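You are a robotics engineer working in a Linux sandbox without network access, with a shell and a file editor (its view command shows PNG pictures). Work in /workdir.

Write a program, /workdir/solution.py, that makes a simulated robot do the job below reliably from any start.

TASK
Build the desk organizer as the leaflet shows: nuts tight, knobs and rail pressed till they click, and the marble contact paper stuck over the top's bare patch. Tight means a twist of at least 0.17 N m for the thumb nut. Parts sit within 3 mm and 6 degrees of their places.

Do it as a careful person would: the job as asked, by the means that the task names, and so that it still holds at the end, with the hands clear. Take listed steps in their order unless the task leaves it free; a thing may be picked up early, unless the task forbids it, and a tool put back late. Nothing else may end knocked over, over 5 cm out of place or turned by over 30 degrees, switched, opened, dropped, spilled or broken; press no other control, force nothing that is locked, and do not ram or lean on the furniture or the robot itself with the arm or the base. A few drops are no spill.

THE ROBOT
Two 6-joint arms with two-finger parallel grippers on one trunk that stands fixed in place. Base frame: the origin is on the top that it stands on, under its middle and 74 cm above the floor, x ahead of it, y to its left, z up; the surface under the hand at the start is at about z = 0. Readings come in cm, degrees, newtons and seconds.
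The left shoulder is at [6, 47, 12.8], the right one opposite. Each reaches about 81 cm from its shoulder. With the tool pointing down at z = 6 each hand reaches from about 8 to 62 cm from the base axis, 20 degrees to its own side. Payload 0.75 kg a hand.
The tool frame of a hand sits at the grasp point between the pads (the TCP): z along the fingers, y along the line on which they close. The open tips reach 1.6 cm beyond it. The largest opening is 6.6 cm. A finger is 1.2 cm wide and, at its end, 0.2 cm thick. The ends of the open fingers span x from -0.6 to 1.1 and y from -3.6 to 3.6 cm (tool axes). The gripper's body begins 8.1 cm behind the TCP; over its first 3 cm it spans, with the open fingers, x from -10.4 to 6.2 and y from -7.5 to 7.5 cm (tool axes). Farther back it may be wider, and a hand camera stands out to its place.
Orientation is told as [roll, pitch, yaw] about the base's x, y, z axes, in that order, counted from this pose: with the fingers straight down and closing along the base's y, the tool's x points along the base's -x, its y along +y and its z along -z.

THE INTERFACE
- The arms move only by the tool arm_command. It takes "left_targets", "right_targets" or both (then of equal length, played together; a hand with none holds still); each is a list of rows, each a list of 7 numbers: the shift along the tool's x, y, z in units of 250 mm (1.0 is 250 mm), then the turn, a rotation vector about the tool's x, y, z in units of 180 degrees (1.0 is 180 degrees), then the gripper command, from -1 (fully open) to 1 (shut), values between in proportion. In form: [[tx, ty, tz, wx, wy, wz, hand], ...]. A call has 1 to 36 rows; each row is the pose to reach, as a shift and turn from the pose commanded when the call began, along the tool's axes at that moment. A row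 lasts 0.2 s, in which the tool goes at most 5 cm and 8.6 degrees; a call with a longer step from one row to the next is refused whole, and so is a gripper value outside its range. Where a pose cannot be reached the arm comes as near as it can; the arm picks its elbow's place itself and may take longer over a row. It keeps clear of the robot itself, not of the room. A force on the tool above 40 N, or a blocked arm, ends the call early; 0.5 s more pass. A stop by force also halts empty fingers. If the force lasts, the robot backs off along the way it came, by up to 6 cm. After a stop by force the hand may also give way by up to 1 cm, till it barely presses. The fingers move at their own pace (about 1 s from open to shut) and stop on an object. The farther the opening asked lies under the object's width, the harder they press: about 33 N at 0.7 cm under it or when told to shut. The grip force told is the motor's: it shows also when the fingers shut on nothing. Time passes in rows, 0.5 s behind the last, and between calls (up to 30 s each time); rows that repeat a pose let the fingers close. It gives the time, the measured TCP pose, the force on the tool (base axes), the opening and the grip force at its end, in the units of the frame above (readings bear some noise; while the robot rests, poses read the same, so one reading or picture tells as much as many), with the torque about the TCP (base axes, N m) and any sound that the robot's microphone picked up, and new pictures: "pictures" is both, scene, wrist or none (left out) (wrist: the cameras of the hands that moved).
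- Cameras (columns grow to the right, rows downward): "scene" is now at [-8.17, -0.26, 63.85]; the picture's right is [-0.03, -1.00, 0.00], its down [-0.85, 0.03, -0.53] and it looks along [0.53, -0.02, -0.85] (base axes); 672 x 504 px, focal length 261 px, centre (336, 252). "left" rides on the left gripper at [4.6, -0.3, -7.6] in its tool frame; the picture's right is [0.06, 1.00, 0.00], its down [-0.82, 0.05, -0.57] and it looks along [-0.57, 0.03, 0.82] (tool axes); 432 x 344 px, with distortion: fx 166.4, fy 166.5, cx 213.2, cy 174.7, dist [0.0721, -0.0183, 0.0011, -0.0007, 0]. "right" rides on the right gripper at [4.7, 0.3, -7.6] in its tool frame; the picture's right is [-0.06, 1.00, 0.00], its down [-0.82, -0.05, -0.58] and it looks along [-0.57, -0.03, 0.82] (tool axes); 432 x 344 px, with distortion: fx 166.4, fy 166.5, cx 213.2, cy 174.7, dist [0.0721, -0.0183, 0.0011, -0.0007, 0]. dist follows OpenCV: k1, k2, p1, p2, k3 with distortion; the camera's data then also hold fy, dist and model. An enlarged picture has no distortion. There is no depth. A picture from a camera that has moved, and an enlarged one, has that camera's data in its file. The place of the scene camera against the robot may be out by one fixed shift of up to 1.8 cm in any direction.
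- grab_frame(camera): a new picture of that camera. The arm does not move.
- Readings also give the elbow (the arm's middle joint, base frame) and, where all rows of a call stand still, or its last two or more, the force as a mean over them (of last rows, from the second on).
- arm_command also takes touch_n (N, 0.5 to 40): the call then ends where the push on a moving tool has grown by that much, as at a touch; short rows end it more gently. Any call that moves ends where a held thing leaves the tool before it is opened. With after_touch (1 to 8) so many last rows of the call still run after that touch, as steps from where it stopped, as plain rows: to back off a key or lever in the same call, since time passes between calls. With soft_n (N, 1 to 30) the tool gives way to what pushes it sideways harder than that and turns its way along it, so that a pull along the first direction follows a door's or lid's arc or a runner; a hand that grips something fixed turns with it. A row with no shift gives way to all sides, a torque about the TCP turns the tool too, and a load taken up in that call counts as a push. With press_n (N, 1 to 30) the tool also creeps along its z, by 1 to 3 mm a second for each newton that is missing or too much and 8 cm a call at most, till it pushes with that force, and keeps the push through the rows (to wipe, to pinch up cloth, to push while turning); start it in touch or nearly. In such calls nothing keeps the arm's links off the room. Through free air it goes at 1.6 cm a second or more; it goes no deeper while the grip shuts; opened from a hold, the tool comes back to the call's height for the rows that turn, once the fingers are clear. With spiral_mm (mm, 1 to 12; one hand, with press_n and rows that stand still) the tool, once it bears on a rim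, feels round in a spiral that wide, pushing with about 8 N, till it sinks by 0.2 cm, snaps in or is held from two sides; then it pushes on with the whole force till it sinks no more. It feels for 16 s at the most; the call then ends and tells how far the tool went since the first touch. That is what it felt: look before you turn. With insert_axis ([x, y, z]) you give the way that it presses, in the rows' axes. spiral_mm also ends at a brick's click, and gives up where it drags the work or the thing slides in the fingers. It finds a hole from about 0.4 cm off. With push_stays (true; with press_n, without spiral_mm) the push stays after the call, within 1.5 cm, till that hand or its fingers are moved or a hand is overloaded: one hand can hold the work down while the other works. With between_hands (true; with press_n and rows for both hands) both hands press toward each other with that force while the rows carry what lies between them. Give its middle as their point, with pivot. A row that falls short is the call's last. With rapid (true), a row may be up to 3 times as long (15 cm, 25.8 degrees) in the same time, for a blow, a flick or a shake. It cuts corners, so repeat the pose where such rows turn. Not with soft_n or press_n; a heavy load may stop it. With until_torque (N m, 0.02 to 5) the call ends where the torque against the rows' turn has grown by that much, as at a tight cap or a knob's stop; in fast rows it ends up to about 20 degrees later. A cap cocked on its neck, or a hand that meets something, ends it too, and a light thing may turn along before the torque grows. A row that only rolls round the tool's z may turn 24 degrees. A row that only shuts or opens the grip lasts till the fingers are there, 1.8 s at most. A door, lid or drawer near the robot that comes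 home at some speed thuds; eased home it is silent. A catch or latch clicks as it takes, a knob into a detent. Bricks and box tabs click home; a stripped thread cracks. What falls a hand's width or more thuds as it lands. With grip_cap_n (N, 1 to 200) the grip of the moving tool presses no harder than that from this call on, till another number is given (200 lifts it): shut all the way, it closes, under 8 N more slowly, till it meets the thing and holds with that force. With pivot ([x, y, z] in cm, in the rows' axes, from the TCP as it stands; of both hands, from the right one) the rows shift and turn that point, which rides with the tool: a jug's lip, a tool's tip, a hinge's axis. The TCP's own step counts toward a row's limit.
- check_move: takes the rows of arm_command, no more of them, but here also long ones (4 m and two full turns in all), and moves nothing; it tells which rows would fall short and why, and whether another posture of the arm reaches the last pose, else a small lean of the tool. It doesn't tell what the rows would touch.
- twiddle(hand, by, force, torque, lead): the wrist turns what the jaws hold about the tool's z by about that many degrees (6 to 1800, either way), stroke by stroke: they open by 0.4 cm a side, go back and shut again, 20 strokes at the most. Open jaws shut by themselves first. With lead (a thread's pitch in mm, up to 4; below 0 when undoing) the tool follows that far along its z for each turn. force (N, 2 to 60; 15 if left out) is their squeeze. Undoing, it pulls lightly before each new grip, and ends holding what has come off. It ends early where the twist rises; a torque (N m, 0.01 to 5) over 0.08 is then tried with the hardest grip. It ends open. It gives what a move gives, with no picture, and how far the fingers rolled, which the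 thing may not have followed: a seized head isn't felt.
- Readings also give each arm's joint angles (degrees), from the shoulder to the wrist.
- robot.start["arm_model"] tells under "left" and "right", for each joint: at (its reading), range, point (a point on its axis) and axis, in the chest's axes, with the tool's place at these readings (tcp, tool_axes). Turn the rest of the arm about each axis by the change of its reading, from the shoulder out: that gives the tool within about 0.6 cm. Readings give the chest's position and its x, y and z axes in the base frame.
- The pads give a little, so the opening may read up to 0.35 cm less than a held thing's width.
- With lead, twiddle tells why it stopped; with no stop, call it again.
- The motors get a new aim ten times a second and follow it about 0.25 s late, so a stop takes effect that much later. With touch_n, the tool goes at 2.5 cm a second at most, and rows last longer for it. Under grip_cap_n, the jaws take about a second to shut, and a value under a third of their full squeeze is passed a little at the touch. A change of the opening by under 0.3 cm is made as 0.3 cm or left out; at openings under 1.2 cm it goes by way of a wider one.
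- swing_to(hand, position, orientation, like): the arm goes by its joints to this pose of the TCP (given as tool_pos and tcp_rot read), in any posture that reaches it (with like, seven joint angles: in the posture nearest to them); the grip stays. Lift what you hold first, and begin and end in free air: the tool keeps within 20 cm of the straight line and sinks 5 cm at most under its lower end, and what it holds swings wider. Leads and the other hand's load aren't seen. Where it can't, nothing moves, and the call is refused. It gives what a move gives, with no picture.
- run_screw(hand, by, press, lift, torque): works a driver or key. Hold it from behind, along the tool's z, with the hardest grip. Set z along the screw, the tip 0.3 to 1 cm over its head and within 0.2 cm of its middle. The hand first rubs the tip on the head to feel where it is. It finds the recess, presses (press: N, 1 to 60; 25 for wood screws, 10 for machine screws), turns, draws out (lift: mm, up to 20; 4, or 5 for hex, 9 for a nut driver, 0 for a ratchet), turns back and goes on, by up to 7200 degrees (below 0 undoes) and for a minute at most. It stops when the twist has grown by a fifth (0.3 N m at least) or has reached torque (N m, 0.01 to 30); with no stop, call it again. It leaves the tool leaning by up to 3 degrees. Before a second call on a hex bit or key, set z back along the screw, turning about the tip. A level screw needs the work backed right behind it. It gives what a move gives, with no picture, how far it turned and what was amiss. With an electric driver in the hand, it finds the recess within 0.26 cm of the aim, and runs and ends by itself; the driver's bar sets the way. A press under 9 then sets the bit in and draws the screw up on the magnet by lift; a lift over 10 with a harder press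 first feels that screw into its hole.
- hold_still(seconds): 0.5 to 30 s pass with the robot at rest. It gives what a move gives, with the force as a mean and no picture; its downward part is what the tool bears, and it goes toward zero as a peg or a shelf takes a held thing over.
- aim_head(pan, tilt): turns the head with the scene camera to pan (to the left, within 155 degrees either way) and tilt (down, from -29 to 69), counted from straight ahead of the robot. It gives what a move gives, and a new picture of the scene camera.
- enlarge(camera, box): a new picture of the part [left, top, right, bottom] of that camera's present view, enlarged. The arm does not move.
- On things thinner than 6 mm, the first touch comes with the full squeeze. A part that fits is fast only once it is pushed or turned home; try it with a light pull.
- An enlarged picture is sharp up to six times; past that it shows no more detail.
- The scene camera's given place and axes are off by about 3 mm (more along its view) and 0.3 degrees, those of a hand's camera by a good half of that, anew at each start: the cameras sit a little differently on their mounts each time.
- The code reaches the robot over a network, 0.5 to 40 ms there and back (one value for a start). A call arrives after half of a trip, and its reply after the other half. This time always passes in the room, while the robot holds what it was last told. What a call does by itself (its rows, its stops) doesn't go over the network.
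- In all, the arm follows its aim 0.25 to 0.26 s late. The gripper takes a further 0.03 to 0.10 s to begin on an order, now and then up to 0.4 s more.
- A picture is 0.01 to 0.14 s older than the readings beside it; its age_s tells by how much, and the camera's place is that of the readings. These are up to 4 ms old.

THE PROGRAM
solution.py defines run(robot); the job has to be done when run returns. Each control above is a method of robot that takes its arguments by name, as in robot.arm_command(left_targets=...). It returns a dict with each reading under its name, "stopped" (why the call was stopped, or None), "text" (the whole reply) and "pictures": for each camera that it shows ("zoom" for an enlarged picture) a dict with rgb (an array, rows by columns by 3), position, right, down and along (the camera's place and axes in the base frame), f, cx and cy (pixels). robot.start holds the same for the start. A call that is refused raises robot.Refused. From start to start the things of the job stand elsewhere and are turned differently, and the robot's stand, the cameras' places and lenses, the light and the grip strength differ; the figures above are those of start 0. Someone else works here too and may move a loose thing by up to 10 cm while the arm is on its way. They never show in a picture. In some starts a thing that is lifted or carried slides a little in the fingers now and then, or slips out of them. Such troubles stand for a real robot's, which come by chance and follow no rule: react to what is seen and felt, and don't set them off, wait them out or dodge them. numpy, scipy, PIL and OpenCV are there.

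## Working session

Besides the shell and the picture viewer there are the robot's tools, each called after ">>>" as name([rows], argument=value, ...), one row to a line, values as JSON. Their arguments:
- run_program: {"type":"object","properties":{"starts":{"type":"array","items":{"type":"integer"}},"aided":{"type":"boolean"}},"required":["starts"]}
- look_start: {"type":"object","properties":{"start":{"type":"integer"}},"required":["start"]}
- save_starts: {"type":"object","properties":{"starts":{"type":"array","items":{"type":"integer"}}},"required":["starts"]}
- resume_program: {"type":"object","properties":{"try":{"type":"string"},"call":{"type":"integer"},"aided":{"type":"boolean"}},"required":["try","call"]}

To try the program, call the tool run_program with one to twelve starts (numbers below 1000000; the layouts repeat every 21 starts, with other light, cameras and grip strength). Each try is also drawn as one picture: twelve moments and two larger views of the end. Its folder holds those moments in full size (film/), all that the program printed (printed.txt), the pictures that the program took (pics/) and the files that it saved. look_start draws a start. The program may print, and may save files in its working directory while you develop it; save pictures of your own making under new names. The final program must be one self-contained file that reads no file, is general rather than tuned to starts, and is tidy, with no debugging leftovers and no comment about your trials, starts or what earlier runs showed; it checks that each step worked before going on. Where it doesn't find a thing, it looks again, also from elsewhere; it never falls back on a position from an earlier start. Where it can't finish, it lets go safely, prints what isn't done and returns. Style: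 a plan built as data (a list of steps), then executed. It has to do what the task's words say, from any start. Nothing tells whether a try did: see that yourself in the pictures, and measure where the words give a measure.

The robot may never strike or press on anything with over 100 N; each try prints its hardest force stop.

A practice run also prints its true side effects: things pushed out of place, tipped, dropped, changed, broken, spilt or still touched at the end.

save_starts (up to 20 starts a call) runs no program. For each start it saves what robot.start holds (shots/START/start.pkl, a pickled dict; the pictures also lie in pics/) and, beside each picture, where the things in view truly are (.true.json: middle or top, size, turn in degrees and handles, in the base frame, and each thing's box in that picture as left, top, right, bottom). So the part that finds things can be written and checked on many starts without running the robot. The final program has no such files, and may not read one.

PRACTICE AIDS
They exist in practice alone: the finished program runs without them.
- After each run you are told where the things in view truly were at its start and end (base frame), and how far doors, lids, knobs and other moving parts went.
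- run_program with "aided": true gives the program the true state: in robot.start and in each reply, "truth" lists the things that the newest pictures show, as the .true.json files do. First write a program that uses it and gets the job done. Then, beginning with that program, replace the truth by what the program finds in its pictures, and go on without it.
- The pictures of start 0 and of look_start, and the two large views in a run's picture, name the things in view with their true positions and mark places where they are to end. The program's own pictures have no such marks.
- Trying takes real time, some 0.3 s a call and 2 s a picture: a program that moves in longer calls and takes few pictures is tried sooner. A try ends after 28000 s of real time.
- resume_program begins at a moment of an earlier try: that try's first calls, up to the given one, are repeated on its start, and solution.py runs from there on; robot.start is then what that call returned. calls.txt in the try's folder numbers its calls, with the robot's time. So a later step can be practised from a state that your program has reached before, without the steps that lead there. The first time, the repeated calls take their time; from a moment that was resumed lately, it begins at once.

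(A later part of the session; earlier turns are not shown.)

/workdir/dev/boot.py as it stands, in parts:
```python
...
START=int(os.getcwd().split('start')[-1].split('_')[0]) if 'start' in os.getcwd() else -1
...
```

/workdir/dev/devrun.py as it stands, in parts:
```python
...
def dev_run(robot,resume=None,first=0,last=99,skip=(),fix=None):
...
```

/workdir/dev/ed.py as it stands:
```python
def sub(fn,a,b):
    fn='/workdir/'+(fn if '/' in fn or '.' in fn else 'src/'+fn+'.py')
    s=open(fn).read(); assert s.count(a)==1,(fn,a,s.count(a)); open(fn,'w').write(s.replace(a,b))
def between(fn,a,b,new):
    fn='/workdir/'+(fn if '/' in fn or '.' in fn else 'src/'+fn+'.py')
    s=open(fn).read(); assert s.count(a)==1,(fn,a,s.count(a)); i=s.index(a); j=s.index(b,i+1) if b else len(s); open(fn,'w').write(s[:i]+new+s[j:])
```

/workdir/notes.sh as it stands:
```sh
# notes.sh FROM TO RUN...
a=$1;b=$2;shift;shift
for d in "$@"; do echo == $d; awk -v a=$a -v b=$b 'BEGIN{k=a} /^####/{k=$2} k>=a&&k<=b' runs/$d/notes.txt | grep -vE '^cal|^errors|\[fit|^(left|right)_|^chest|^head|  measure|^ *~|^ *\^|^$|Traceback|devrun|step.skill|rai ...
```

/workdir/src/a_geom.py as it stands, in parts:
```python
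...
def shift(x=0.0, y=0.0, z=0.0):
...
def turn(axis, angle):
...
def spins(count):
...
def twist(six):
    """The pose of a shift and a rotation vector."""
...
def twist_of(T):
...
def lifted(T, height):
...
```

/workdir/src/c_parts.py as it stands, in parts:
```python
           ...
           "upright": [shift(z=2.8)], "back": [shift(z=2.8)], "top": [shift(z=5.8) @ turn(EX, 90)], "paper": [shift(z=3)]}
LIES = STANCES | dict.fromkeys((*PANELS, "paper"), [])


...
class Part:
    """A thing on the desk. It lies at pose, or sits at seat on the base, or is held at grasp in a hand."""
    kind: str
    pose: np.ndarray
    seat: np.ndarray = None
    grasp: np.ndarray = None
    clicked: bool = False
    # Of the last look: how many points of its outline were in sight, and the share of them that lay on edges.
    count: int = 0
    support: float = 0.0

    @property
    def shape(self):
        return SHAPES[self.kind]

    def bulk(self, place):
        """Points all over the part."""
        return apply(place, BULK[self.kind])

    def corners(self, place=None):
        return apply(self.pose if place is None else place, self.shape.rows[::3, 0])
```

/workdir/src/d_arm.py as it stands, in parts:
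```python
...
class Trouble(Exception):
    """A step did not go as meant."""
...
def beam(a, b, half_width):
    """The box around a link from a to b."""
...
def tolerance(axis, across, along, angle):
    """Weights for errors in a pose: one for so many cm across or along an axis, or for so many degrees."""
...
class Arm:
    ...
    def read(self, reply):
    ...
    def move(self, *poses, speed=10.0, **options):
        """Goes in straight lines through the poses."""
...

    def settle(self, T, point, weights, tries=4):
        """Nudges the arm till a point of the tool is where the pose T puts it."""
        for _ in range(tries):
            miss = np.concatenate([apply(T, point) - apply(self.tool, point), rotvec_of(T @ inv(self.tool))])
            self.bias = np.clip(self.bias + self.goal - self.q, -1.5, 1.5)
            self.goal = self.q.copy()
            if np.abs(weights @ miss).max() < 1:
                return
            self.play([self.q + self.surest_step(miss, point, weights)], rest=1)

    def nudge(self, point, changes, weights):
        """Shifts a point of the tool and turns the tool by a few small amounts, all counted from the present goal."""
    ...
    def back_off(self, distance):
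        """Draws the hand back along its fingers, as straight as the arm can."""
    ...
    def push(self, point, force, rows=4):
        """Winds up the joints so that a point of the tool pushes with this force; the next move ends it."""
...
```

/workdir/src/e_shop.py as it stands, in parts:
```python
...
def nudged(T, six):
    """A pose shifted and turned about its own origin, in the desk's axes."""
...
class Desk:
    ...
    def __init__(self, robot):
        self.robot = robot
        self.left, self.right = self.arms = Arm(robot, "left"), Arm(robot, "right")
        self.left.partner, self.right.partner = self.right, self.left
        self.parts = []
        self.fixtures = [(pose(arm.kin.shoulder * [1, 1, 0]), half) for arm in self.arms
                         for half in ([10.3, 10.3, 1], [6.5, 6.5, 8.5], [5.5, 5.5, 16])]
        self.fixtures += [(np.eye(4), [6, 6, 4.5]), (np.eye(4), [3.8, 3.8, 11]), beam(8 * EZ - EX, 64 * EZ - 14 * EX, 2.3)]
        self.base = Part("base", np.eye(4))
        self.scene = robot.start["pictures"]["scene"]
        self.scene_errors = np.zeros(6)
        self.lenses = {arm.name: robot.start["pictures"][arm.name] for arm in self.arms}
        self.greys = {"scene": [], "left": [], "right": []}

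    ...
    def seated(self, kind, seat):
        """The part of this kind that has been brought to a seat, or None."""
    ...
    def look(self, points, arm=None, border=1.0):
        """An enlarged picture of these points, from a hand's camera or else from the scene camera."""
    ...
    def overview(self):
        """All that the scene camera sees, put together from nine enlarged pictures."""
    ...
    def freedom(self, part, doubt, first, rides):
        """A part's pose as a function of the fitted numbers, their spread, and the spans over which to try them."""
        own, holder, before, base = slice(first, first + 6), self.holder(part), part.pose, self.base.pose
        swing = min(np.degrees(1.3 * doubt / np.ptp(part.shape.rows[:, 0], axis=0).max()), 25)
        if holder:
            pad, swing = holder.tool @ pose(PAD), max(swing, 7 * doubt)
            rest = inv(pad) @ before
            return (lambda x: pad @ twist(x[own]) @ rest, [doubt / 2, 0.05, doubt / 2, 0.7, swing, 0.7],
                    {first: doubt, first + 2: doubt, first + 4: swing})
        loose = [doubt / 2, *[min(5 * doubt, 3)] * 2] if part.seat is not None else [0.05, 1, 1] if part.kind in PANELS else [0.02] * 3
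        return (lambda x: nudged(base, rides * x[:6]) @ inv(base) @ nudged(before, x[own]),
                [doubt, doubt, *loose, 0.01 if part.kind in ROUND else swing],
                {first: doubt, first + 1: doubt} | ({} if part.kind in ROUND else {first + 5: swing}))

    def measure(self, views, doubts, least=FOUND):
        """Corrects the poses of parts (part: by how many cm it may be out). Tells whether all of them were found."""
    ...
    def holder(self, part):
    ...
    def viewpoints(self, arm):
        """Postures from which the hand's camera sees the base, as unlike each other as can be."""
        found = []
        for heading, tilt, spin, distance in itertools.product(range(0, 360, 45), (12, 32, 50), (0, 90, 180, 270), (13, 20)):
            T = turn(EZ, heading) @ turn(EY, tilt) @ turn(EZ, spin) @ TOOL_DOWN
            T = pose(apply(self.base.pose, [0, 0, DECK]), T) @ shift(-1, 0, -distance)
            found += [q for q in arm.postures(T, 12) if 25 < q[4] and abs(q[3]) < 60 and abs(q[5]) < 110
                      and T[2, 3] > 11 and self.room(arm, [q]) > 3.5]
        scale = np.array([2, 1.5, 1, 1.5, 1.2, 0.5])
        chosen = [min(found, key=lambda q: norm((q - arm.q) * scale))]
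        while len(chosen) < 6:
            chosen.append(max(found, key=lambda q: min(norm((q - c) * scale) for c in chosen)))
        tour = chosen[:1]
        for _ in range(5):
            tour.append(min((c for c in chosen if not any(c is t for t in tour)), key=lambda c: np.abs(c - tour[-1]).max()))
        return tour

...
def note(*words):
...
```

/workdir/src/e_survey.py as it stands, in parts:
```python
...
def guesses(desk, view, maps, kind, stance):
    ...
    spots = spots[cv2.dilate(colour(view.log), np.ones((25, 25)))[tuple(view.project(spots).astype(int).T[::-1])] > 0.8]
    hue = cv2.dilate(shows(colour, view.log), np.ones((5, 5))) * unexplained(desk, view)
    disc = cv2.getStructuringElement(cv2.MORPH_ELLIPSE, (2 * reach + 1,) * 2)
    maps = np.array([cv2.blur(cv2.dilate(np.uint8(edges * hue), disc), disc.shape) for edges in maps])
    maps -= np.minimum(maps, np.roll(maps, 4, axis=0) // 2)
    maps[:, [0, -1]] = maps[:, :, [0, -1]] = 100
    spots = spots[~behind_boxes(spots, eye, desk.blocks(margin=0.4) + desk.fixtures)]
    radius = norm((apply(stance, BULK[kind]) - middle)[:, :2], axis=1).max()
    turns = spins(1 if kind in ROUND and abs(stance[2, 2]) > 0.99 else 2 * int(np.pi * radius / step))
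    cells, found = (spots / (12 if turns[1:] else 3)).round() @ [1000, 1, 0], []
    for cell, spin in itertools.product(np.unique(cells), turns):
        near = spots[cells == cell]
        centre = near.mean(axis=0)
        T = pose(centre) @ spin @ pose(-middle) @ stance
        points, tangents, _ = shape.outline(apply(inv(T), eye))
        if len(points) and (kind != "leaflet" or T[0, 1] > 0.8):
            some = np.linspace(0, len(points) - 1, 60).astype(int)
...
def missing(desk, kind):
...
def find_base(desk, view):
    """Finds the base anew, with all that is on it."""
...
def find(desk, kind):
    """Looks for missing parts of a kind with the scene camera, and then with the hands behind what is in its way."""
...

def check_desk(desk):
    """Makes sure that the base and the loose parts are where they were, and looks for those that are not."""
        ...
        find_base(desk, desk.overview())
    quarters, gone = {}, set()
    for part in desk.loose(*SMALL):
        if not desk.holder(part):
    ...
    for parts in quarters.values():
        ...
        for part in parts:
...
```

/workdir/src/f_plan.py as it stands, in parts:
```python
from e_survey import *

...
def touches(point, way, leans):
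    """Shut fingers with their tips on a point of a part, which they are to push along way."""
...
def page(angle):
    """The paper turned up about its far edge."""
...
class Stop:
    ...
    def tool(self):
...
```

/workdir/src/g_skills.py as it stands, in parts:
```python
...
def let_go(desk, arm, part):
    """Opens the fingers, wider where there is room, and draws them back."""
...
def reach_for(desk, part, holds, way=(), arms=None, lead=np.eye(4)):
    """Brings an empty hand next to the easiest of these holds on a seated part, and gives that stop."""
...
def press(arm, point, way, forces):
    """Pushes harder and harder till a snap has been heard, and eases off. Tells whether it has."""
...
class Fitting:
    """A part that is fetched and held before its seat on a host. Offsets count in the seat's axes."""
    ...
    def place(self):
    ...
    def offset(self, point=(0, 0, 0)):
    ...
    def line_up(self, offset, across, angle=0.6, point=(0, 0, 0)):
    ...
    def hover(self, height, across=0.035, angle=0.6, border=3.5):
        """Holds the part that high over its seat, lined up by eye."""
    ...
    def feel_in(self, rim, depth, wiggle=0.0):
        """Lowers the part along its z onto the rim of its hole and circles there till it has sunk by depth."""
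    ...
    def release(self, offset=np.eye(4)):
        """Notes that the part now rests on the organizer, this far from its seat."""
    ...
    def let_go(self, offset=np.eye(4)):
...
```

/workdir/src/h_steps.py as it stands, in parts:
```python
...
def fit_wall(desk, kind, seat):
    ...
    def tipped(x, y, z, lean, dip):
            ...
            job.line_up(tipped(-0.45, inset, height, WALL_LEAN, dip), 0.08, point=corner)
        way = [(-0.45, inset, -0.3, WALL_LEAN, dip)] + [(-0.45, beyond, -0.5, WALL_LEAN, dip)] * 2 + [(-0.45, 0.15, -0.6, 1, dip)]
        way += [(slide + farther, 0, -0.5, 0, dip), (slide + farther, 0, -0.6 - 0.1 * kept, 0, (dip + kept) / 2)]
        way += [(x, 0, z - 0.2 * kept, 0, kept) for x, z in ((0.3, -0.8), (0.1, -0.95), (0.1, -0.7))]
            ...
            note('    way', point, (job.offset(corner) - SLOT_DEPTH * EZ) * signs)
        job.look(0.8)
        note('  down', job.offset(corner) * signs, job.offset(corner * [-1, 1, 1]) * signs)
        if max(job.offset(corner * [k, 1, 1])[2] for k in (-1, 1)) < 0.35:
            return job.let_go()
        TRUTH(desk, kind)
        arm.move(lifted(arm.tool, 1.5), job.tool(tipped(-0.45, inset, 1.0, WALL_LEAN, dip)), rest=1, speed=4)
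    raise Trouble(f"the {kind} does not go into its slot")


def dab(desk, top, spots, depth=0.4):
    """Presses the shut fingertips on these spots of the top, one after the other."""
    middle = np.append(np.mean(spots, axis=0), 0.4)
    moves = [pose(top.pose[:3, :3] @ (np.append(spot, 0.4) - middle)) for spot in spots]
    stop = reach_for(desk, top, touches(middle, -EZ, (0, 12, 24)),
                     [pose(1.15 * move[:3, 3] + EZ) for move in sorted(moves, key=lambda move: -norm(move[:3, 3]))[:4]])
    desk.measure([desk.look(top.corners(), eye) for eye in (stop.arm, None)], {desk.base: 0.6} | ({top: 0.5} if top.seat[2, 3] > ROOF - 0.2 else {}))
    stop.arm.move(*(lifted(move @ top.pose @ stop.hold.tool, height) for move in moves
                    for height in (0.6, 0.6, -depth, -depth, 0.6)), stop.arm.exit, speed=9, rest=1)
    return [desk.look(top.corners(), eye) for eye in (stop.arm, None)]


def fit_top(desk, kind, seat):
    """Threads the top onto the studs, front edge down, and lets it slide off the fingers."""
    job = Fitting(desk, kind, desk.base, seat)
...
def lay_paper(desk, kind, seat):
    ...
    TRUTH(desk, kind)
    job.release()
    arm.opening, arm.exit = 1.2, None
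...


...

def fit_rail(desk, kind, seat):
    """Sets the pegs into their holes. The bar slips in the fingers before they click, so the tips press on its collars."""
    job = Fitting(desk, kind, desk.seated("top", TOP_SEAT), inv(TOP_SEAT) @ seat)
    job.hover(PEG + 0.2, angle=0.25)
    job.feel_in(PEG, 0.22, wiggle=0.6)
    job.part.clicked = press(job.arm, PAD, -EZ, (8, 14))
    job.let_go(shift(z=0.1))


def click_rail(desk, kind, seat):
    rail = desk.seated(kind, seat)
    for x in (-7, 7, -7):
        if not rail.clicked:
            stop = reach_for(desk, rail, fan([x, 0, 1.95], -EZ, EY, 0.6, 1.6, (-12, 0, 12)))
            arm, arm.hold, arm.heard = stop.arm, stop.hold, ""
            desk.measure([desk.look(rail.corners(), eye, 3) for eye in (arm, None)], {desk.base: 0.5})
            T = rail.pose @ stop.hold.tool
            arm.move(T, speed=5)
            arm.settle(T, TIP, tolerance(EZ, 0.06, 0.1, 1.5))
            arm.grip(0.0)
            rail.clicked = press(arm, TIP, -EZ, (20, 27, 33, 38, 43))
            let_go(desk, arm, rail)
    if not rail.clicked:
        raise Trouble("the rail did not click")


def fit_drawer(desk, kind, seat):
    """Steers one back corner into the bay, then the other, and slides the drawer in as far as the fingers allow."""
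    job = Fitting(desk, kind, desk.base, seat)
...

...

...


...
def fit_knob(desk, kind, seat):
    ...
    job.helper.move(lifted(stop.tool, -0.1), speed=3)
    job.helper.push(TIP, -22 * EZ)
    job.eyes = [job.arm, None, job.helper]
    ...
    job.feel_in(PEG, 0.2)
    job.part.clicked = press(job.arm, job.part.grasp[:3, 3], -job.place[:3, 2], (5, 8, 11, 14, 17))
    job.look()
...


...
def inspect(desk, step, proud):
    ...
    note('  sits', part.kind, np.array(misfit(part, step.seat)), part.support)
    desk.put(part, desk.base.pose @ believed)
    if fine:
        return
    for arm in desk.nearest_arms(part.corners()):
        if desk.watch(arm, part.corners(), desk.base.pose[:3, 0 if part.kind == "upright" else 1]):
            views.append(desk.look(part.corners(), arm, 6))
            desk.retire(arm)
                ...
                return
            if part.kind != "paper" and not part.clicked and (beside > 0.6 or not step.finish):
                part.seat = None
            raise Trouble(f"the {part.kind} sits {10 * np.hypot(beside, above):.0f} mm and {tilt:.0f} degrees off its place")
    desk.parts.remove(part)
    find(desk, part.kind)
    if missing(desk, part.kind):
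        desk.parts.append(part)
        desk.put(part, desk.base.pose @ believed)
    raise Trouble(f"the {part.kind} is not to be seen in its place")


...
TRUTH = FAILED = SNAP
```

View /workdir/m.png

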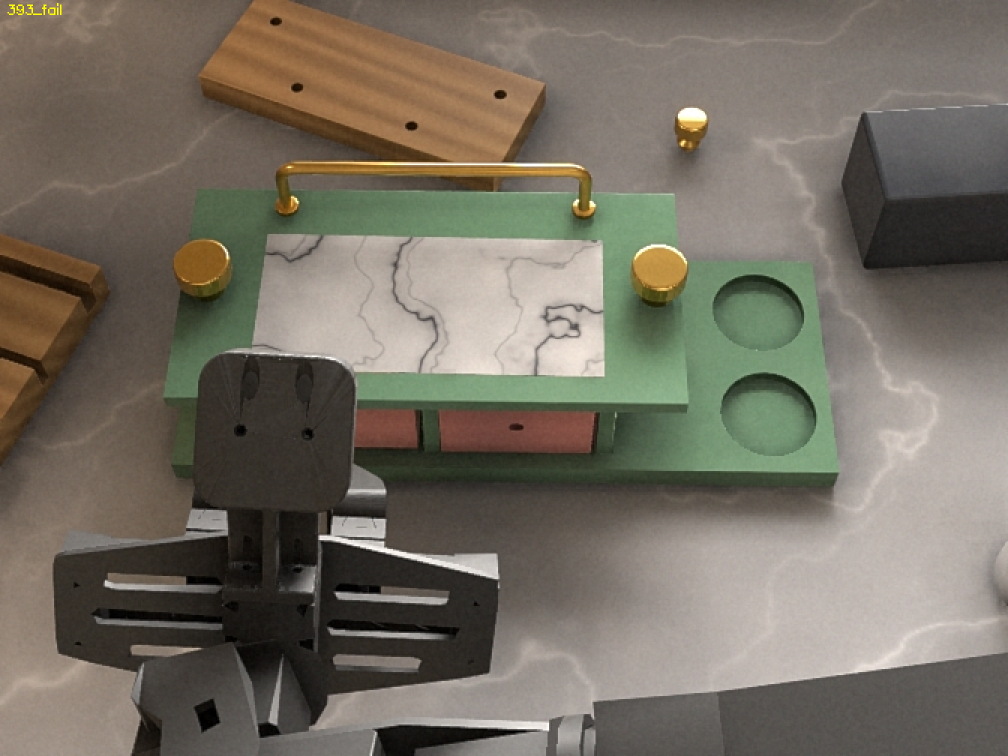

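```bash
cd /workdir; awk '/#### 5/,/FAILED/' runs/045_start3/notes.txt | grep -B6 "down" | sed 's/  */ /g' | cut -c1-130
```

```text
 way (0.1, 0, -1.35, 0, 2.0) [ 0.59 -0.02 -0.65]
 way (0.1, 0, -1.1, 0, 2.0) [ 0.37 -0.02 -0.72]
 [fit 127 call 248]
 measure base 0.96 [31, 50] [ 0. 0.05 0. 0. -0. 0.13]
 measure back 0.81 [22, 138] [-0.11 -0.04 -0.71 -1.52 0.14 0.36]
 seen [ 0.42 -0.03 0.81 -1.42 1.29 -0.6 ]
 down [ 0.35 -0.19 0.61] [ 0.36 -0.01 0.99]
--
 way (0.1, 0, -1.35, 0, 2.0) [ 0.47 0.18 -0.85]
 way (0.1, 0, -1.1, 0, 2.0) [ 0.45 0.16 -0.84]
 [fit 133 call 270]
 measure base 0.94 [52, 39] [ 0.21 -0.49 0. 0. 0. -0.41]
 measure back 0.77 [22, 137] [-0.24 -0.05 -0.77 -0.9 0.19 0.5 ]
 seen [-0.17 -0.08 0.76 -0.51 1.22 -0.09]
 down [-0.24 -0.12 0.58] [-0.23 -0.09 0.94]
```

```bash
cd /workdir; python3 mont.py 2 1 runs/045_start3/fits/{127,128,133,134}.jpg; awk '/#### 5/,/FAILED/' runs/045_start3/notes.txt | grep way | head -18 | sed 's/  */ /g' | cut -c1-130
```

```text
 way (-0.45, -0.2, -0.3, 18, 4) [-0.35 -0.07 0.09]
 way (-0.45, 0.3, -0.5, 18, 4) [-0.29 0.25 -0.09]
 way (-0.45, 0.3, -0.5, 18, 4) [-0.32 0.32 -0.09]
 way (-0.45, 0.15, -0.6, 1, 4) [-0.31 0.3 -0.34]
 way (0.55, 0, -0.5, 0, 4) [ 0.5 0.01 -0.2 ]
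 way (0.55, 0, -0.8, 0, 3.0) [ 0.77 -0.01 -0.39]
 way (0.3, 0, -1.2000000000000002, 0, 2.0) [ 0.64 -0.02 -0.6 ]
 way (0.1, 0, -1.35, 0, 2.0) [ 0.59 -0.02 -0.65]
 way (0.1, 0, -1.1, 0, 2.0) [ 0.37 -0.02 -0.72]
 way (-0.45, -0.2, -0.3, 18, 4) [-0.43 -0.29 -0. ]
 way (-0.45, 0.45, -0.5, 18, 4) [-0.36 0.06 -0.38]
 way (-0.45, 0.45, -0.5, 18, 4) [-0.36 0.07 -0.38]
 way (-0.45, 0.15, -0.6, 1, 4) [-0.44 0.07 -0.83]
 way (0.8500000000000001, 0, -0.5, 0, 4) [ 0.43 0.35 -0.53]
 way (0.8500000000000001, 0, -0.8, 0, 3.0) [ 0.57 0.32 -0.89]
 way (0.3, 0, -1.2000000000000002, 0, 2.0) [ 0.48 0.19 -0.86]
 way (0.1, 0, -1.35, 0, 2.0) [ 0.47 0.18 -0.85]
 way (0.1, 0, -1.1, 0, 2.0) [ 0.45 0.16 -0.84]
```

View /workdir/m.png

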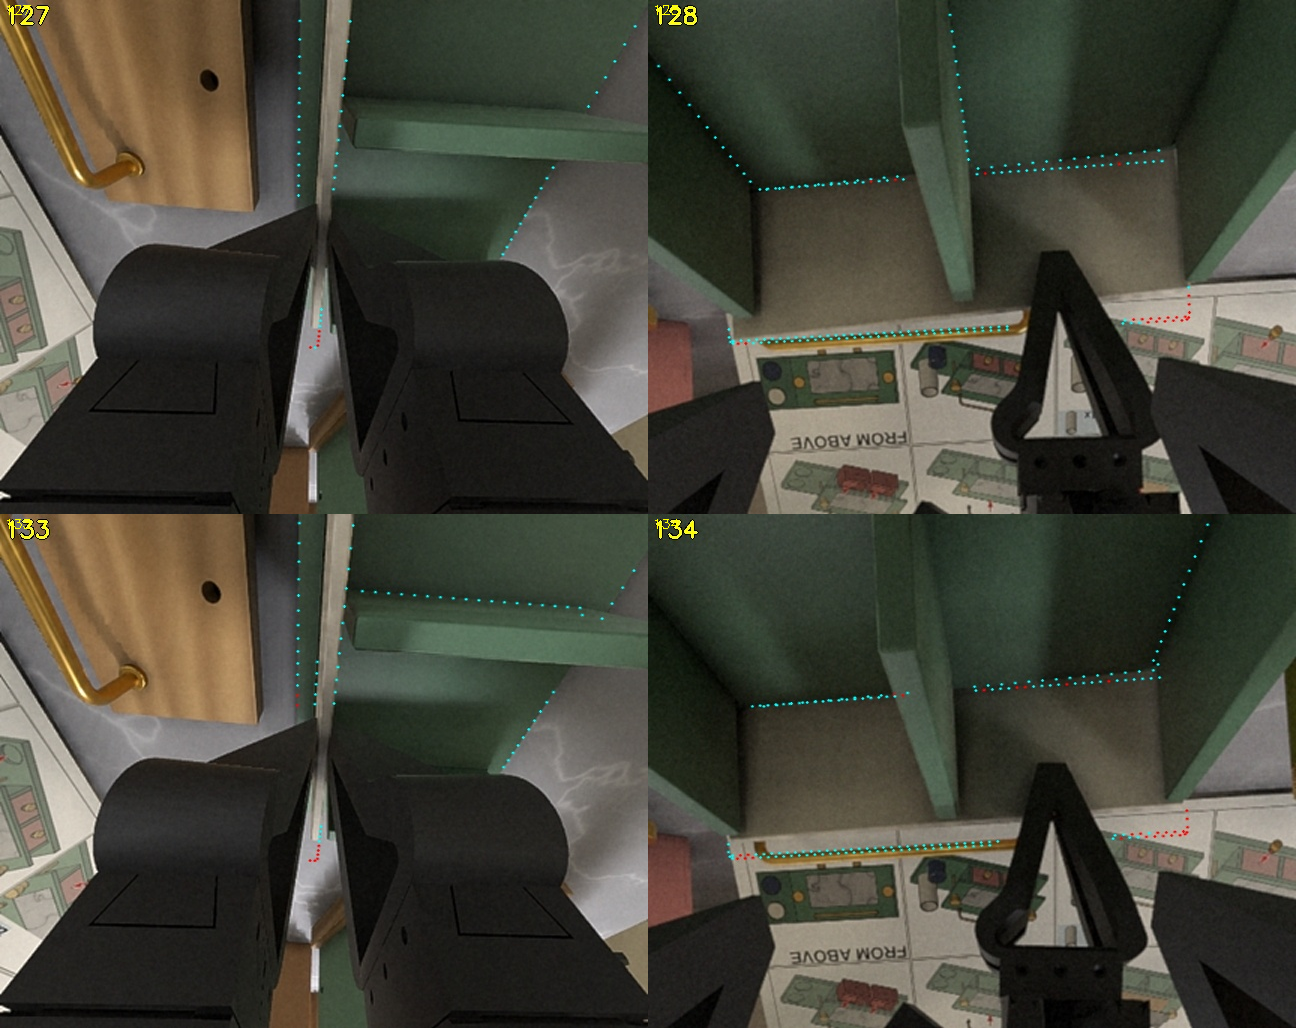

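```bash
cd /workdir; for d in runs/044* runs/045*; do for k in 2 3 4 5; do awk -v k=$k '/^####/{on=($2==k)} on&&/ way /{n++; if(n==1||n==3||n==5){sub(/.*\[/,"");sub(/\]/,"");s=s"|"$0}} on&&/ down /{sub(/ *down/,"");print k,s,$0;s="";n=0}' $d/notes.txt | sed 's/  */ /g;s/\b0\././g;s/\[ /[/g' | sed "s/^/${d#runs/} /"; done; done | grep " 5 |\| 3 |" | head -40
```

```text
044_start0 3 |-.47 -.38 -.19|-.34 .01 -.41|-.08 .14 -.58 [.02 .14 -.02] [.02 .11 -.06]
044_start0 5 |-.49 -.13 -.16|-.45 -.03 -.52| .39 .25 -.66 [.22 .04 .57] [.24 -.01 -.02]
044_start0 5 |-.39 -.16 .38|-.36 .46 . | 1.09 -.03 -.27 [.47 .08 .69] [.48 .03 -.02]
044_start0 5 |-.22 -.03 .01|-.24 .07 -.1 | .73 -.01 -.18 [.55 .15 .7 ] [.58 .1 -.02]
044_start0 5 |-.45 -.12 -.24|-.35 .03 -.33| .39 .29 -.58 [.11 .32 .6 ] [.39 .55 -.01]
044_start1 3 |-.47 -.06 -.37|-.59 .03 -.45| .02 .2 -.63 [.02 .08 -.07] [.02 .04 -.01]
044_start1 5 |-.48 -.2 -.09|-.5 .13 -.44| .25 .35 -.74 [.2 .04 .42] [.21 .04 -. ]
044_start1 5 |-.37 -.22 -.11|-.31 .16 -.42| .49 .3 -.69 [.24 .09 .35] [.25 .08 -. ]
044_start1 5 |-.33 -.22 -.09|-.32 -.11 -.17| .17 .35 -.67 [.28 .19 .38] [.28 .16 .04]
044_start1 5 |-.26 -.22 -.13|-.28 -.05 -.16| .36 .36 -.58 [.21 .22 .53] [.22 .2 . ]
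044_start1 5 |-.61 -.07 -.28|-.53 .03 -.31| .69 .1 -.35 [.7 .31 1.12] [1.1 .45 .41]
044_start1 5 |-.71 -.25 -.38|-.58 -.17 -.45| .21 .3 -.76 [.4 .11 .87] [.42 .09 .01]
044_start1 5 |-.37 -.23 -.15|-.24 -.03 -.23| .34 .34 -.62 [.36 .16 .52] [.36 .13 .03]
044_start1 5 |-.45 -.16 -.14|-.34 -.01 -.2 | .15 .4 -.59 [.15 .14 .78] [.17 .12 -.01]
044_start1 5 |-.54 -.27 .06|-.51 .1 -.11| .39 .35 -.55 [.43 .22 .45] [.43 .17 .03]
044_start1 5 |-.46 -.21 -.14|-.21 -.04 -.14| .3 .42 -.58 [.17 .23 .5 ] [.18 .21 . ]
044_start10 3 |-.5 -.33 -.23|-.69 .05 -.46| .11 .12 -.65 [-.04 .11 -.04] [-.04 .11 .01]
044_start10 5 |-.47 -.2 -.17|-.49 -. -.51| .21 .15 -.72 [.3 -.05 .48] [.31 -.05 -.02]
044_start10 5 |-.43 -.28 -.18|-.32 .03 -.49| .37 .26 -.7 [.37 -.07 .58] [.38 -. -.03]
044_start10 5 |-.53 -.12 -.31|-.55 .02 -.5 | .23 .28 -.65 [.14 -.09 .61] [.16 .07 -.03]
044_start10 5 |-.5 -.16 -.24|-.45 .01 -.61| .41 .27 -.57 [.28 .36 .75] [.58 .41 .07]
044_start10 5 |-2.79 .12 .25|-2.71 .13 .24|-2.08 .17 .03 [-5.9 .13 2.53] [6.53 -.29 3.01]
044_start10 5 |-.58 -.21 -.36|-.32 -.06 -.47| .33 .14 -.55 [.38 -.07 .39] [.38 -.04 .27]
044_start10 5 |-.43 -.3 -.39|-.44 -.07 -.57| .51 .16 -.68 [.44 .04 .87] [.46 -.11 .08]
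044_start10 5 |-.43 -.22 -.21|-.33 -.02 -.23| .38 .18 -.58 [.45 .1 .71] [.46 -.07 .13]
044_start10 5 |-.45 -.14 -.42|-.46 -.03 -.47| .54 .25 -.54 [.41 .01 .42] [.41 -.08 .12]
044_start10 5 |-.45 -.28 -.14|-.41 -.12 -.38| .39 .17 -.46 [.42 -.01 .48] [.43 -.08 .17]
044_start10 5 |-.5 -.15 -.08|-.56 -.07 -.44| .46 .16 -.7 [.44 .02 .63] [.45 -.06 .15]
044_start10 5 |-.45 -.22 -.47|-.34 -.07 -.46| .28 .12 -.76 [.44 .06 .64] [.45 -.08 .14]
044_start10 5 |-.48 -.17 -.53|-.48 -.07 -.56| .53 .2 -.54 [.38 -.02 .62] [.39 -.01 .19]
044_start10 5 |-.38 -.1 -.25|-.41 .14 -.32| .88 .04 -.23 [.39 .02 .76] [.43 .19 -.06]
044_start9 3 |-.51 -.2 -.3 |-.43 .14 -.46|-.01 .25 -.65 [.01 .12 -.04] [.01 .07 -.07]
044_start9 5 |-.4 -.1 -.48|-.44 .12 -.47| .38 -.13 -.56 [.27 .11 .14] [.27 .08 -.05]
045_start0 3 |-.45 -.31 -.15|-.43 .1 -.4 |-.03 .21 -.54 [-.02 .16 .19] [-.02 .13 .14]
045_start0 5 |-.58 -.07 -.13|-.41 .07 -.35| .05 .22 -.48 [-.02 .08 .02] [-.02 . -.01]
045_start1 3 |-.41 -.35 -.08|-.35 .03 -.26|-.08 .15 -.35 [-. .07 -. ] [-. .08 -. ]
045_start1 5 |-.37 -.3 -.04|-.43 -.16 -.29| .04 .19 -.68 [.07 .06 -.02] [.07 .04 .01]
045_start10 3 |-.5 -.32 -.22|-.45 .03 -.43| .06 .28 -.54 [.02 .08 .02] [.02 .07 -.06]
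045_start10 5 |-.26 .07 .36|-.26 .26 -. | .47 .17 -.19 [.56 .33 .64] [.56 .24 .6 ]
045_start10 5 |-.33 -.3 .14|-.34 .12 -.2 | .38 .27 -.54 [-.09 -.02 -.02] [-.09 -.02 .15]
```

```bash
cd /workdir/dev; cat > /tmp/e.py <<'E'
from ed import *
sub('e_shop','64 * EZ - 14 * EX, 2.3)','64 * EZ - 14 * EX, 3.3)')
sub('e_shop','''        return (lambda x: nudged(base, rides * x[:6]) @ inv(base) @ nudged(before, x[own]),
                [doubt, doubt, *loose, 0.01 if part.kind in ROUND else swing],
                {first: doubt, first + 1: doubt} | ({} if part.kind in ROUND else {first + 5: swing}))''',
'''        turns = {} if looks_round(part.kind, before) else {first + 5: swing}
        return (lambda x: nudged(base, rides * x[:6]) @ inv(base) @ nudged(before, x[own]),
                [doubt, doubt, *loose, swing if turns else 0.01], {first: doubt, first + 1: doubt} | turns)''')
sub('e_survey','spins(1 if kind in ROUND and abs(stance[2, 2]) > 0.99 else','spins(1 if looks_round(kind, stance) else')
sub('c_parts','''LIES = STANCES | dict.fromkeys((*PANELS, "paper"), [])
''','''LIES = STANCES | dict.fromkeys((*PANELS, "paper"), []) | {"knob": [np.eye(4), shift(0, 1.5, 0.44) @ turn(EX, 76)]}


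def looks_round(kind, place):
    return kind in ROUND and abs(place[2, 2]) > 0.95
''')
sub('h_steps','''        way = [(-0.45, inset, -0.3, WALL_LEAN, dip)] + [(-0.45, beyond, -0.5, WALL_LEAN, dip)] * 2 + [(-0.45, 0.15, -0.6, 1, dip)]
''','''        job.line_up(tipped(-0.45, inset, -0.22, WALL_LEAN, dip), 0.15, 1.5, corner)
        note('    way', 'dipped', (job.offset(corner) - SLOT_DEPTH * EZ) * signs)
        way = [(-0.45, beyond, -0.5, WALL_LEAN, dip)] * 2 + [(-0.45, 0.15, -0.6, 1, dip)]
''')
sub('h_steps','''        job.look(0.8)
        note('  down',''','''        desk.put(job.part, job.part.pose @ twist(twist_of(inv(job.part.pose) @ job.place) * [0, 0, 1, 0, 1, 0]))
        job.look(0.8)
        note('  down',''')
between('h_steps','def fit_rail','def fit_drawer','''def fit_rail(desk, kind, seat):
    job = Fitting(desk, kind, desk.seated("top", TOP_SEAT), inv(TOP_SEAT) @ seat)
    job.hover(PEG + 0.2, angle=0.25)
    job.feel_in(PEG, 0.22, wiggle=0.6)
    job.part.clicked = press(job.arm, PAD, -EZ, (8, 14))
    job.let_go(shift(z=0.1))


def click_rail(desk, kind, seat):
    """The bar would slip in the fingers before the pegs click, so the shut tips press on its middle, crosswise."""
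    rail = desk.seated(kind, seat)
    if rail.clicked:
        return
    stop = reach_for(desk, rail, [hold for hold in touches([0, 0, 4.1], -EZ, (0, 12, 24)) if abs(hold.tool[1, 0]) > 0.97])
    arm, arm.heard = stop.arm, ""
    desk.measure([desk.look(rail.corners(), eye, 3) for eye in (arm, None)], {desk.base: 0.5, rail: 0.2})
    T = rail.pose @ stop.hold.tool
    arm.move(lifted(T, 0.5), speed=5)
    arm.settle(lifted(T, 0.3), TIP, tolerance(EZ, 0.07, 0.15, 1.5))
    arm.nudge(TIP, [-0.6 * EZ], tolerance(EZ, 0.03, 0.1, 2.0))
    rail.clicked = press(arm, TIP, -EZ, (10, 17, 23, 28, 33, 38, 42))
    arm.back_off(3)
    if not rail.clicked:
        raise Trouble("the rail did not click")
    desk.put(rail, desk.base.pose @ seat)


''')
sub('h_steps','job.helper.push(TIP, -22 * EZ)','job.helper.push(TIP, -28 * EZ)')
sub('h_steps','(5, 8, 11, 14, 17))','(6, 10, 14, 17, 20, 23))')
between('h_steps','''    TRUTH(desk, kind)
    arm.move(job.tool(page(7))''','    job.release()','''    TRUTH(desk, kind)
    for turn_ in range(2):
        for angle in (12, 9, 7, 5, 3, 1, -1):
            arm.move(job.tool(page(angle)), speed=1, rest=1)
            note('   page', angle, job.offset(PAPER_EDGE), twist_of(inv(job.place) @ job.part.pose)[3:])
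            job.line_up(page(angle), 0.05, 0.4, PAPER_EDGE)
            job.look()
            note('   edge', job.offset(PAPER_EDGE))
            TRUTH(desk, kind)
        if turn_ == 0:
            arm.move(job.tool(page(7)), job.tool(page(15)), speed=1, rest=2)
            job.look(0.8)
            TRUTH(desk, kind)
            arm.move(job.tool(shift(y=-0.6) @ page(15)), speed=1, rest=2)
            job.look(0.8)
            TRUTH(desk, kind)
            job.line_up(page(15), 0.05, 0.4, PAPER_EDGE)
            job.look()
''')
E
python3 - < /tmp/e.py; cd ..; cat > solution.py <<'E'
import sys;sys.path.insert(0,'/workdir/dev')
from devrun import *
def fix(desk): desk.fixtures[8]=beam(8 * EZ - EX, 64 * EZ - 14 * EX, 3.3)
def run(robot): dev_run(robot,f'/workdir/runs/045_start{START}/s10.pkl',10,11,fix=fix)
E
```

```text
(no output)
```

>>> resume_program(try="045_start0", call=679, aided=true)

```text
start 0: the program ran to its end; ended at 1211 s after 304 calls; force stops 0; side effects: none; picture: runs/047_start0/film.png
truly, at the start (base frame, cm): organizer base middle [32.0, 0.7, 4.2], turned -87.0 degrees; short upright middle [27.4, 40.1, 3.6], turned -81.0 degrees; short upright middle [29.4, 27.7, 3.6], turned -81.0 degrees; short upright middle [32.9, 34.6, 3.6], turned -81.0 degrees; back panel middle [37.5, 35.4, 3.6], turned -81.0 degrees; top panel middle [42.0, 36.1, 6.6], turned -81.0 degrees; little drawer middle [48.3, -28.7, 4.9], turned 103.0 degrees; little drawer middle [32.0, -45.2, 4.9], turned -179.0 degrees; tall cup middle [16.0, -27.1, 4.5], turned -104.0 degrees; short cup middle [8.9, -7.8, 2.3], turned -84.0 degrees; marble contact paper middle [35.8, -26.8, 6.0], turned -98.0 degrees; thumb nut middle [22.2, -8.1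, 1.1], turned 173.0 degrees; thumb nut middle [63.0, -26.9, 1.1], turned 103.0 degrees; drawer knob middle [53.0, 30.0, 1.3], turned 25.0 degrees; drawer knob middle [19.3, 10.4, 1.3], turned 72.0 degrees; brass rail middle [49.3, -5.3, 2.1], turned 46.0 degrees
truly, at the end (base frame, cm): organizer base middle [35.3, -1.4, 4.2], turned -86.0 degrees; short upright middle [35.2, -6.0, 3.8], turned -176.0 degrees; short upright middle [34.1, 9.9, 3.8], turned -176.0 degrees; short upright middle [34.6, 1.9, 3.8], turned 4.0 degrees; back panel middle [40.4, 2.4, 3.8], turned -86.0 degrees; top panel middle [35.1, 2.1, 7.0], turned -86.0 degrees; little drawer middle [42.8, -41.4, 4.9], turned 1.0 degrees; little drawer middle [45.5, -32.6, 4.9], turned 80.0 degrees; tall cup middle [16.0, -27.1, 4.5], turned -104.0 degrees; short cup middle [8.9, -7.8, 2.3], turned -84.0 degrees; marble contact paper middle [33.9, 2.2, 7.4], turned -86.0 degrees; thumb nut middle [34.4, 12.2, 8.4], turned 141.0 degrees; thumb nut middle [35.8, -8.2, 8.4], turned -13.0 degrees; drawer knob middle [53.0, 30.0, 1.3], turned 25.0 degrees; drawer knob middle [19.3, 10.4, 1.3], turned 72.0 degrees; brass rail middle [49.3, -5.3, 2.1], turned 46.0 degrees
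stick the paper over the patch FAILED the paper is not to be seen in its place call 886
stick the paper over the patch FAILED the paper or its seat is not to be seen call 917
stick the paper over the patch FAILED the paper or its seat is not to be seen call 934
stick the paper over the patch FAILED the paper or its seat is not to be seen call 951
stick the paper over the patch FAILED the paper or its seat is not to be seen call 975
NOT DONE 10 stick the paper over the patch
saved end call 983 t 1211.1
real 762 cpu 35
```

```bash
cd /workdir; ls runs | tail -2; sh notes.sh 10 11 $(ls runs | tail -1) | grep -v 'lined\|File' | head -c 6000
```

```text
046_start1
047_start0
== 047_start0
#### 10 stick the paper over the patch call 679 t 0 real 0 cpu 1
leg paper True right 5.27 .01 [-8.88 -6.47 153.18 88.49 52.31 -62.81] [58.9 10.35 106.63 12.57 28.31 52.41] ['drawer']
park drawer [32.27 -45.64] [45.5 -33.]
 gripped drawer 4.65 [-.05 . -.25 .12 -.64 -.17]
leg paper True right 1.27 .01 [-8.88 -6.47 153.18 88.49 52.31 -62.81] [58.9 10.35 106.63 12.57 28.31 52.41] []
 gripped paper .0 [-.22 .14 -. -.54 .1 .31]
 seen [-.24 -.07 1.02 -15.1 .05 1.21]
 seen [.04 .16 1.04 -15.07 .12 -.34]
 seen [-.02 -.07 1.03 -15.2 .08 .17]
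 seen [.04 .1 1.02 -14.73 .02 -.17]
 TRUE paper [-3.84 -.6 9.4] yaw 0 tilt 16 [7.4, 11.3]
 page 12 [-.11 -.03 .04] [-12.48 .16 -.06]
 seen [-.02 .05 .84 -11.91 .03 -.42]
 edge [. -.03 .08]
 TRUE paper [-3.94 -.69 9.2] yaw 0 tilt 13 [7.4, 11.0]
 page 9 [.05 .26 .15] [-9.44 .37 -.67]
 seen [-.04 -.08 .64 -8.6 -.13 .19]
 edge [-.05 -.13 .09]
 TRUE paper [-3.95 -.89 9.] yaw 0 tilt 10 [7.4, 10.6]
 page 7 [-.1 -.1 .08] [-7.09 -.18 .41]
 seen [.09 -.01 .51 -6.36 -.16 -.29]
 edge [.11 -.04 .1]
 TRUE paper [-3.75 -.8 8.8] yaw 0 tilt 8 [7.4, 10.3]
 page 5 [.07 .1 .15] [-5.02 .13 -.32]
 seen [.07 .14 .37 -4.6 -.12 -.51]
 edge [.1 .12 .08]
 TRUE paper [-3.75 -.8 8.7] yaw 0 tilt 6 [7.4, 10.0]
 page 3 [.05 .08 .1] [-3.27 .23 -.2]
 seen [-.04 -.07 .27 -2.27 -.38 .24]
 edge [-.05 -.07 .12]
 TRUE paper [-3.96 -.99 8.6] yaw 0 tilt 4 [7.4, 9.7]
 page 1 [-.08 -.1 .14] [-.98 .15 -.12]
 seen [-.01 -.01 .06 .42 -.09 -1.49]
 edge [.09 -.01 .09]
 TRUE paper [-3.96 -.99 8.3] yaw -1 tilt 0 [7.4, 9.3]
 page -1 [-.09 -.17 .11] [.43 .3 .05]
 seen [-.01 -.01 .06 .5 -.08 -1.51]
 edge [.09 -.01 .1]
 TRUE paper [-3.86 -1. 8.3] yaw -1 tilt 0 [7.4, 9.3]
 seen [.01 -.02 .63 -4.11 -1.08 -1.91]
 TRUE paper [-3.94 -.59 9.] yaw -1 tilt 6 [7.6, 10.4]
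 seen [. -.06 .69 -4.04 -1.89 -2.35]
 TRUE paper [-3.94 -.59 9.1] yaw -1 tilt 5 [7.6, 10.7]
 seen [.01 .14 .8 -13.44 -1.31 -2.17]
 page 12 [-.09 -.19 -.04] [-11.86 -.06 .2]
 seen [-.04 .23 .75 -11.29 .36 -1.57]
 edge [.05 .15 .03]
 TRUE paper [-3.92 -.3 9.3] yaw -1 tilt 9 [7.7, 10.9]
 page 9 [.02 .03 -.01] [-9.35 .22 -.31]
 seen [-. .34 .77 -8.21 -.36 -1.79]
 edge [.11 .3 .24]
 TRUE paper [-3.92 -.3 9.1] yaw -1 tilt 8 [7.7, 10.6]
 page 7 [-.11 .04 .33] [-6.87 -.08 -.03]
 seen [-.06 .01 .58 -4.06 -.52 -1.73]
 edge [.05 . .31]
 TRUE paper [-3.93 -.49 8.9] yaw -1 tilt 5 [7.6, 10.2]
 page 5 [-.13 .04 .53] [-4.57 .7 -.46]
 seen [-.07 -.03 .63 -3.91 -.78 -1.87]
 edge [.05 -.04 .38]
 TRUE paper [-3.93 -.49 8.9] yaw -1 tilt 6 [7.6, 10.2]
 page 3 [-.09 -.18 .38] [-2.59 .06 .31]
 seen [.04 .22 .22 -.55 -.48 -3.73]
 edge [.28 .22 .18]
 TRUE paper [-3.87 -.67 8.5] yaw -4 tilt 2 [7.4, 9.6]
 page 1 [-.07 -.32 .21] [-1.44 .05 -.13]
 seen [-.18 -.1 .21 -1.81 -.05 -1.07]
 edge [-.11 -.11 .09]
 TRUE paper [-4.1 -.95 8.5] yaw -1 tilt 3 [7.4, 9.6]
 page -1 [-.19 -.11 .26] [.92 .1 -.15]
 seen [-.23 -.15 .08 .4 -.21 .12]
 edge [-.24 -.15 .1]
 TRUE paper [-4.12 -1.15 8.4] yaw 1 tilt 0 [7.4, 9.4]
reach top left .91 [58.3 26.39 79.57 -.56 63.5 4.84] []
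 sits paper [1.43 .08 1.55] .67
 perform(desk, step)
 inspect(desk, step, step.proud)
d_arm.Trouble: the paper is not to be seen in its place
 TRUE paper [-3.69 -1.15 7.4] yaw 0 tilt 0 [7.4, 7.4]
leg paper True right 4.69 .01 [-12.13 2.65 153.89 96.76 62.25 105.57] [45.34 11.25 127.86 129.23 34.97 116.73] []
 gripped paper .0 [-.31 .09 .2 .09 -.85 .21]
 step.bring(desk, step.kind, step.seat)
 job.look(1.2)
d_arm.Trouble: the paper or its seat is not to be seen
 TRUE paper [-3.69 -1.15 7.4] yaw 0 tilt 0 [7.4, 7.4]
 step.bring(desk, step.kind, step.seat)
 job.look(1.2)
d_arm.Trouble: the paper or its seat is not to be seen
 TRUE paper [-3.69 -1.15 7.4] yaw 0 tilt 0 [7.4, 7.4]
 step.bring(desk, step.kind, step.seat)
 job.look(1.2)
d_arm.Trouble: the paper or its seat is not to be seen
 TRUE paper [-3.69 -1.15 7.4] yaw 0 tilt 0 [7.4, 7.4]
 seen [-.02 -.41 1.32 -12.19 .79 .67]
 step.bring(desk, step.kind, step.seat)
 job.look()
d_arm.Trouble: the paper or its seat is not to be seen
 TRUE paper [-3.69 -1.15 7.4] yaw 0 tilt 0 [7.4, 7.4]
 TRUE paper [-3.69 -1.15 7.4] yaw 0 tilt 0 [7.4, 7.4]
```

```bash
cd /workdir/dev; cat > /tmp/e.py <<'E'
from ed import *
sub('d_arm','''    def settle(self, T, point, weights, tries=4):''','''    def take_stock(self):
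        """Learns from where the joints have come to rest how far they trail their commands."""
        self.bias = np.clip(self.bias + self.goal - self.q, -1.5, 1.5)
        self.goal = self.q.copy()

    def settle(self, T, point, weights, tries=4):''')
sub('d_arm','''            self.bias = np.clip(self.bias + self.goal - self.q, -1.5, 1.5)
            self.goal = self.q.copy()
            if np''','''            self.take_stock()
            if np''')
between('h_steps','''    for _ in range(5):
        if max(norm(job.offset(PAPER''','    job.release()','''    for turn_ in range(3):
        job.line_up(TRAIL[0], 0.05, 0.3, PAPER_EDGE)
        for angle in (13, 11, 9, 7, 5.2, 3.5):
            job.look()
            arm.take_stock()
            arm.move(job.tool(page(angle)), speed=1, rest=1)
            note('   page', angle, job.offset(PAPER_EDGE), twist_of(inv(job.place) @ job.part.pose)[3:])
    job.look()
    TRUTH(desk, kind)
    arm.take_stock()
    arm.move(job.tool(page(-1.5)), speed=0.6, rest=4)
    note('   page', -1, job.offset(PAPER_EDGE), twist_of(inv(job.place) @ job.part.pose)[3:])
    TRUTH(desk, kind)
''')
between('e_survey','def check_desk','    quarters','''def check_base(desk):
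    if not desk.measure([desk.look(desk.base.corners(), border=2.5)], {desk.base: 1.0}, 0.72) and not desk.holder(desk.base):
        find_base(desk, desk.overview())


def check_desk(desk):
    """Makes sure that the base and the loose parts are where they were, and looks for those that are not."""
    check_base(desk)
''')
sub('h_steps','''    if fine:
        return
    for arm in''','''    if fine:
        return
    check_base(desk)
    views = [desk.look(part.corners(), border=6)]
    for arm in''')
sub('h_steps','''    desk.parts.remove(part)
    find(desk, part.kind)
    if missing(desk, part.kind):
        desk.parts.append(part)
        desk.put(part, desk.base.pose @ believed)
''','''    desk.put(part, desk.base.pose @ believed)
    if not part.fast:
        desk.parts.remove(part)
        find(desk, part.kind)
        desk.parts += [part] * (missing(desk, part.kind) > 0)
''')
sub('h_steps','if part.kind != "paper" and not part.clicked and (beside','if not part.fast and (beside')
sub('h_steps','''    job.release()
    arm.opening''','''    job.release()
    job.part.fast = True
    arm.opening''')
import re
for m in ('h_steps','c_parts'):
    fn=f'/workdir/src/{m}.py';s=open(fn).read();s=s.replace('.clicked','.fast').replace('    clicked: bool','    fast: bool');open(fn,'w').write(s)
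E
python3 - < /tmp/e.py; cd ..; grep -h "measure base" runs/045*/notes.txt | awk '$4 ~ /^\[[0-9]+\]$/ {n=$4; gsub(/[][]/,"",n); if(n>100) print int($3*20)/20}' | sort | uniq -c | tr '\n' ';'
```

```text
      1 0.8;      1 0.9;     75 0.95;
```

>>> resume_program(try="045_start0", call=679, aided=true)

```text
start 0: the program ran to its end; ended at 1027 s after 173 calls; force stops 0; side effects: none; picture: runs/048_start0/film.png
truly, at the start (base frame, cm): organizer base middle [32.0, 0.7, 4.2], turned -87.0 degrees; short upright middle [27.4, 40.1, 3.6], turned -81.0 degrees; short upright middle [29.4, 27.7, 3.6], turned -81.0 degrees; short upright middle [32.9, 34.6, 3.6], turned -81.0 degrees; back panel middle [37.5, 35.4, 3.6], turned -81.0 degrees; top panel middle [42.0, 36.1, 6.6], turned -81.0 degrees; little drawer middle [48.3, -28.7, 4.9], turned 103.0 degrees; little drawer middle [32.0, -45.2, 4.9], turned -179.0 degrees; tall cup middle [16.0, -27.1, 4.5], turned -104.0 degrees; short cup middle [8.9, -7.8, 2.3], turned -84.0 degrees; marble contact paper middle [35.8, -26.8, 6.0], turned -98.0 degrees; thumb nut middle [22.2, -8.1, 1.1], turned 173.0 degrees; thumb nut middle [63.0, -26.9, 1.1], turned 103.0 degrees; drawer knob middle [53.0, 30.0, 1.3], turned 25.0 degrees; drawer knob middle [19.3, 10.4, 1.3], turned 72.0 degrees; brass rail middle [49.3, -5.3, 2.1], turned 46.0 degrees
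truly, at the end (base frame, cm): organizer base middle [32.8, 0.4, 4.2], turned -87.0 degrees; short upright middle [32.6, -4.3, 3.8], turned -177.0 degrees; short upright middle [31.8, 11.7, 3.8], turned -177.0 degrees; short upright middle [32.2, 3.7, 3.8], turned 3.0 degrees; top panel middle [32.6, 3.8, 7.0], turned -87.0 degrees; little drawer middle [42.8, -41.4, 4.9], turned 1.0 degrees; little drawer middle [45.3, -32.7, 4.9], turned 80.0 degrees; tall cup middle [16.0, -27.1, 4.5], turned -104.0 degrees; short cup middle [8.9, -7.8, 2.3], turned -84.0 degrees; marble contact paper middle [31.7, 3.7, 7.4], turned -87.0 degrees; thumb nut middle [32.1, 13.9, 8.4], turned 140.0 degrees; thumb nut middle [33.2, -6.4, 8.4], turned -14.0 degrees; drawer knob middle [53.0, 30.0, 1.3], turned 25.0 degrees; drawer knob middle [19.3, 10.4, 1.3], turned 72.0 degrees; brass rail middle [37.2, 4.1, 8.8], turned 93.0 degrees; kraft bag middle [42.8, 62.5, 6.4]
saved end call 852 t 1026.5
real 670 cpu 13
```

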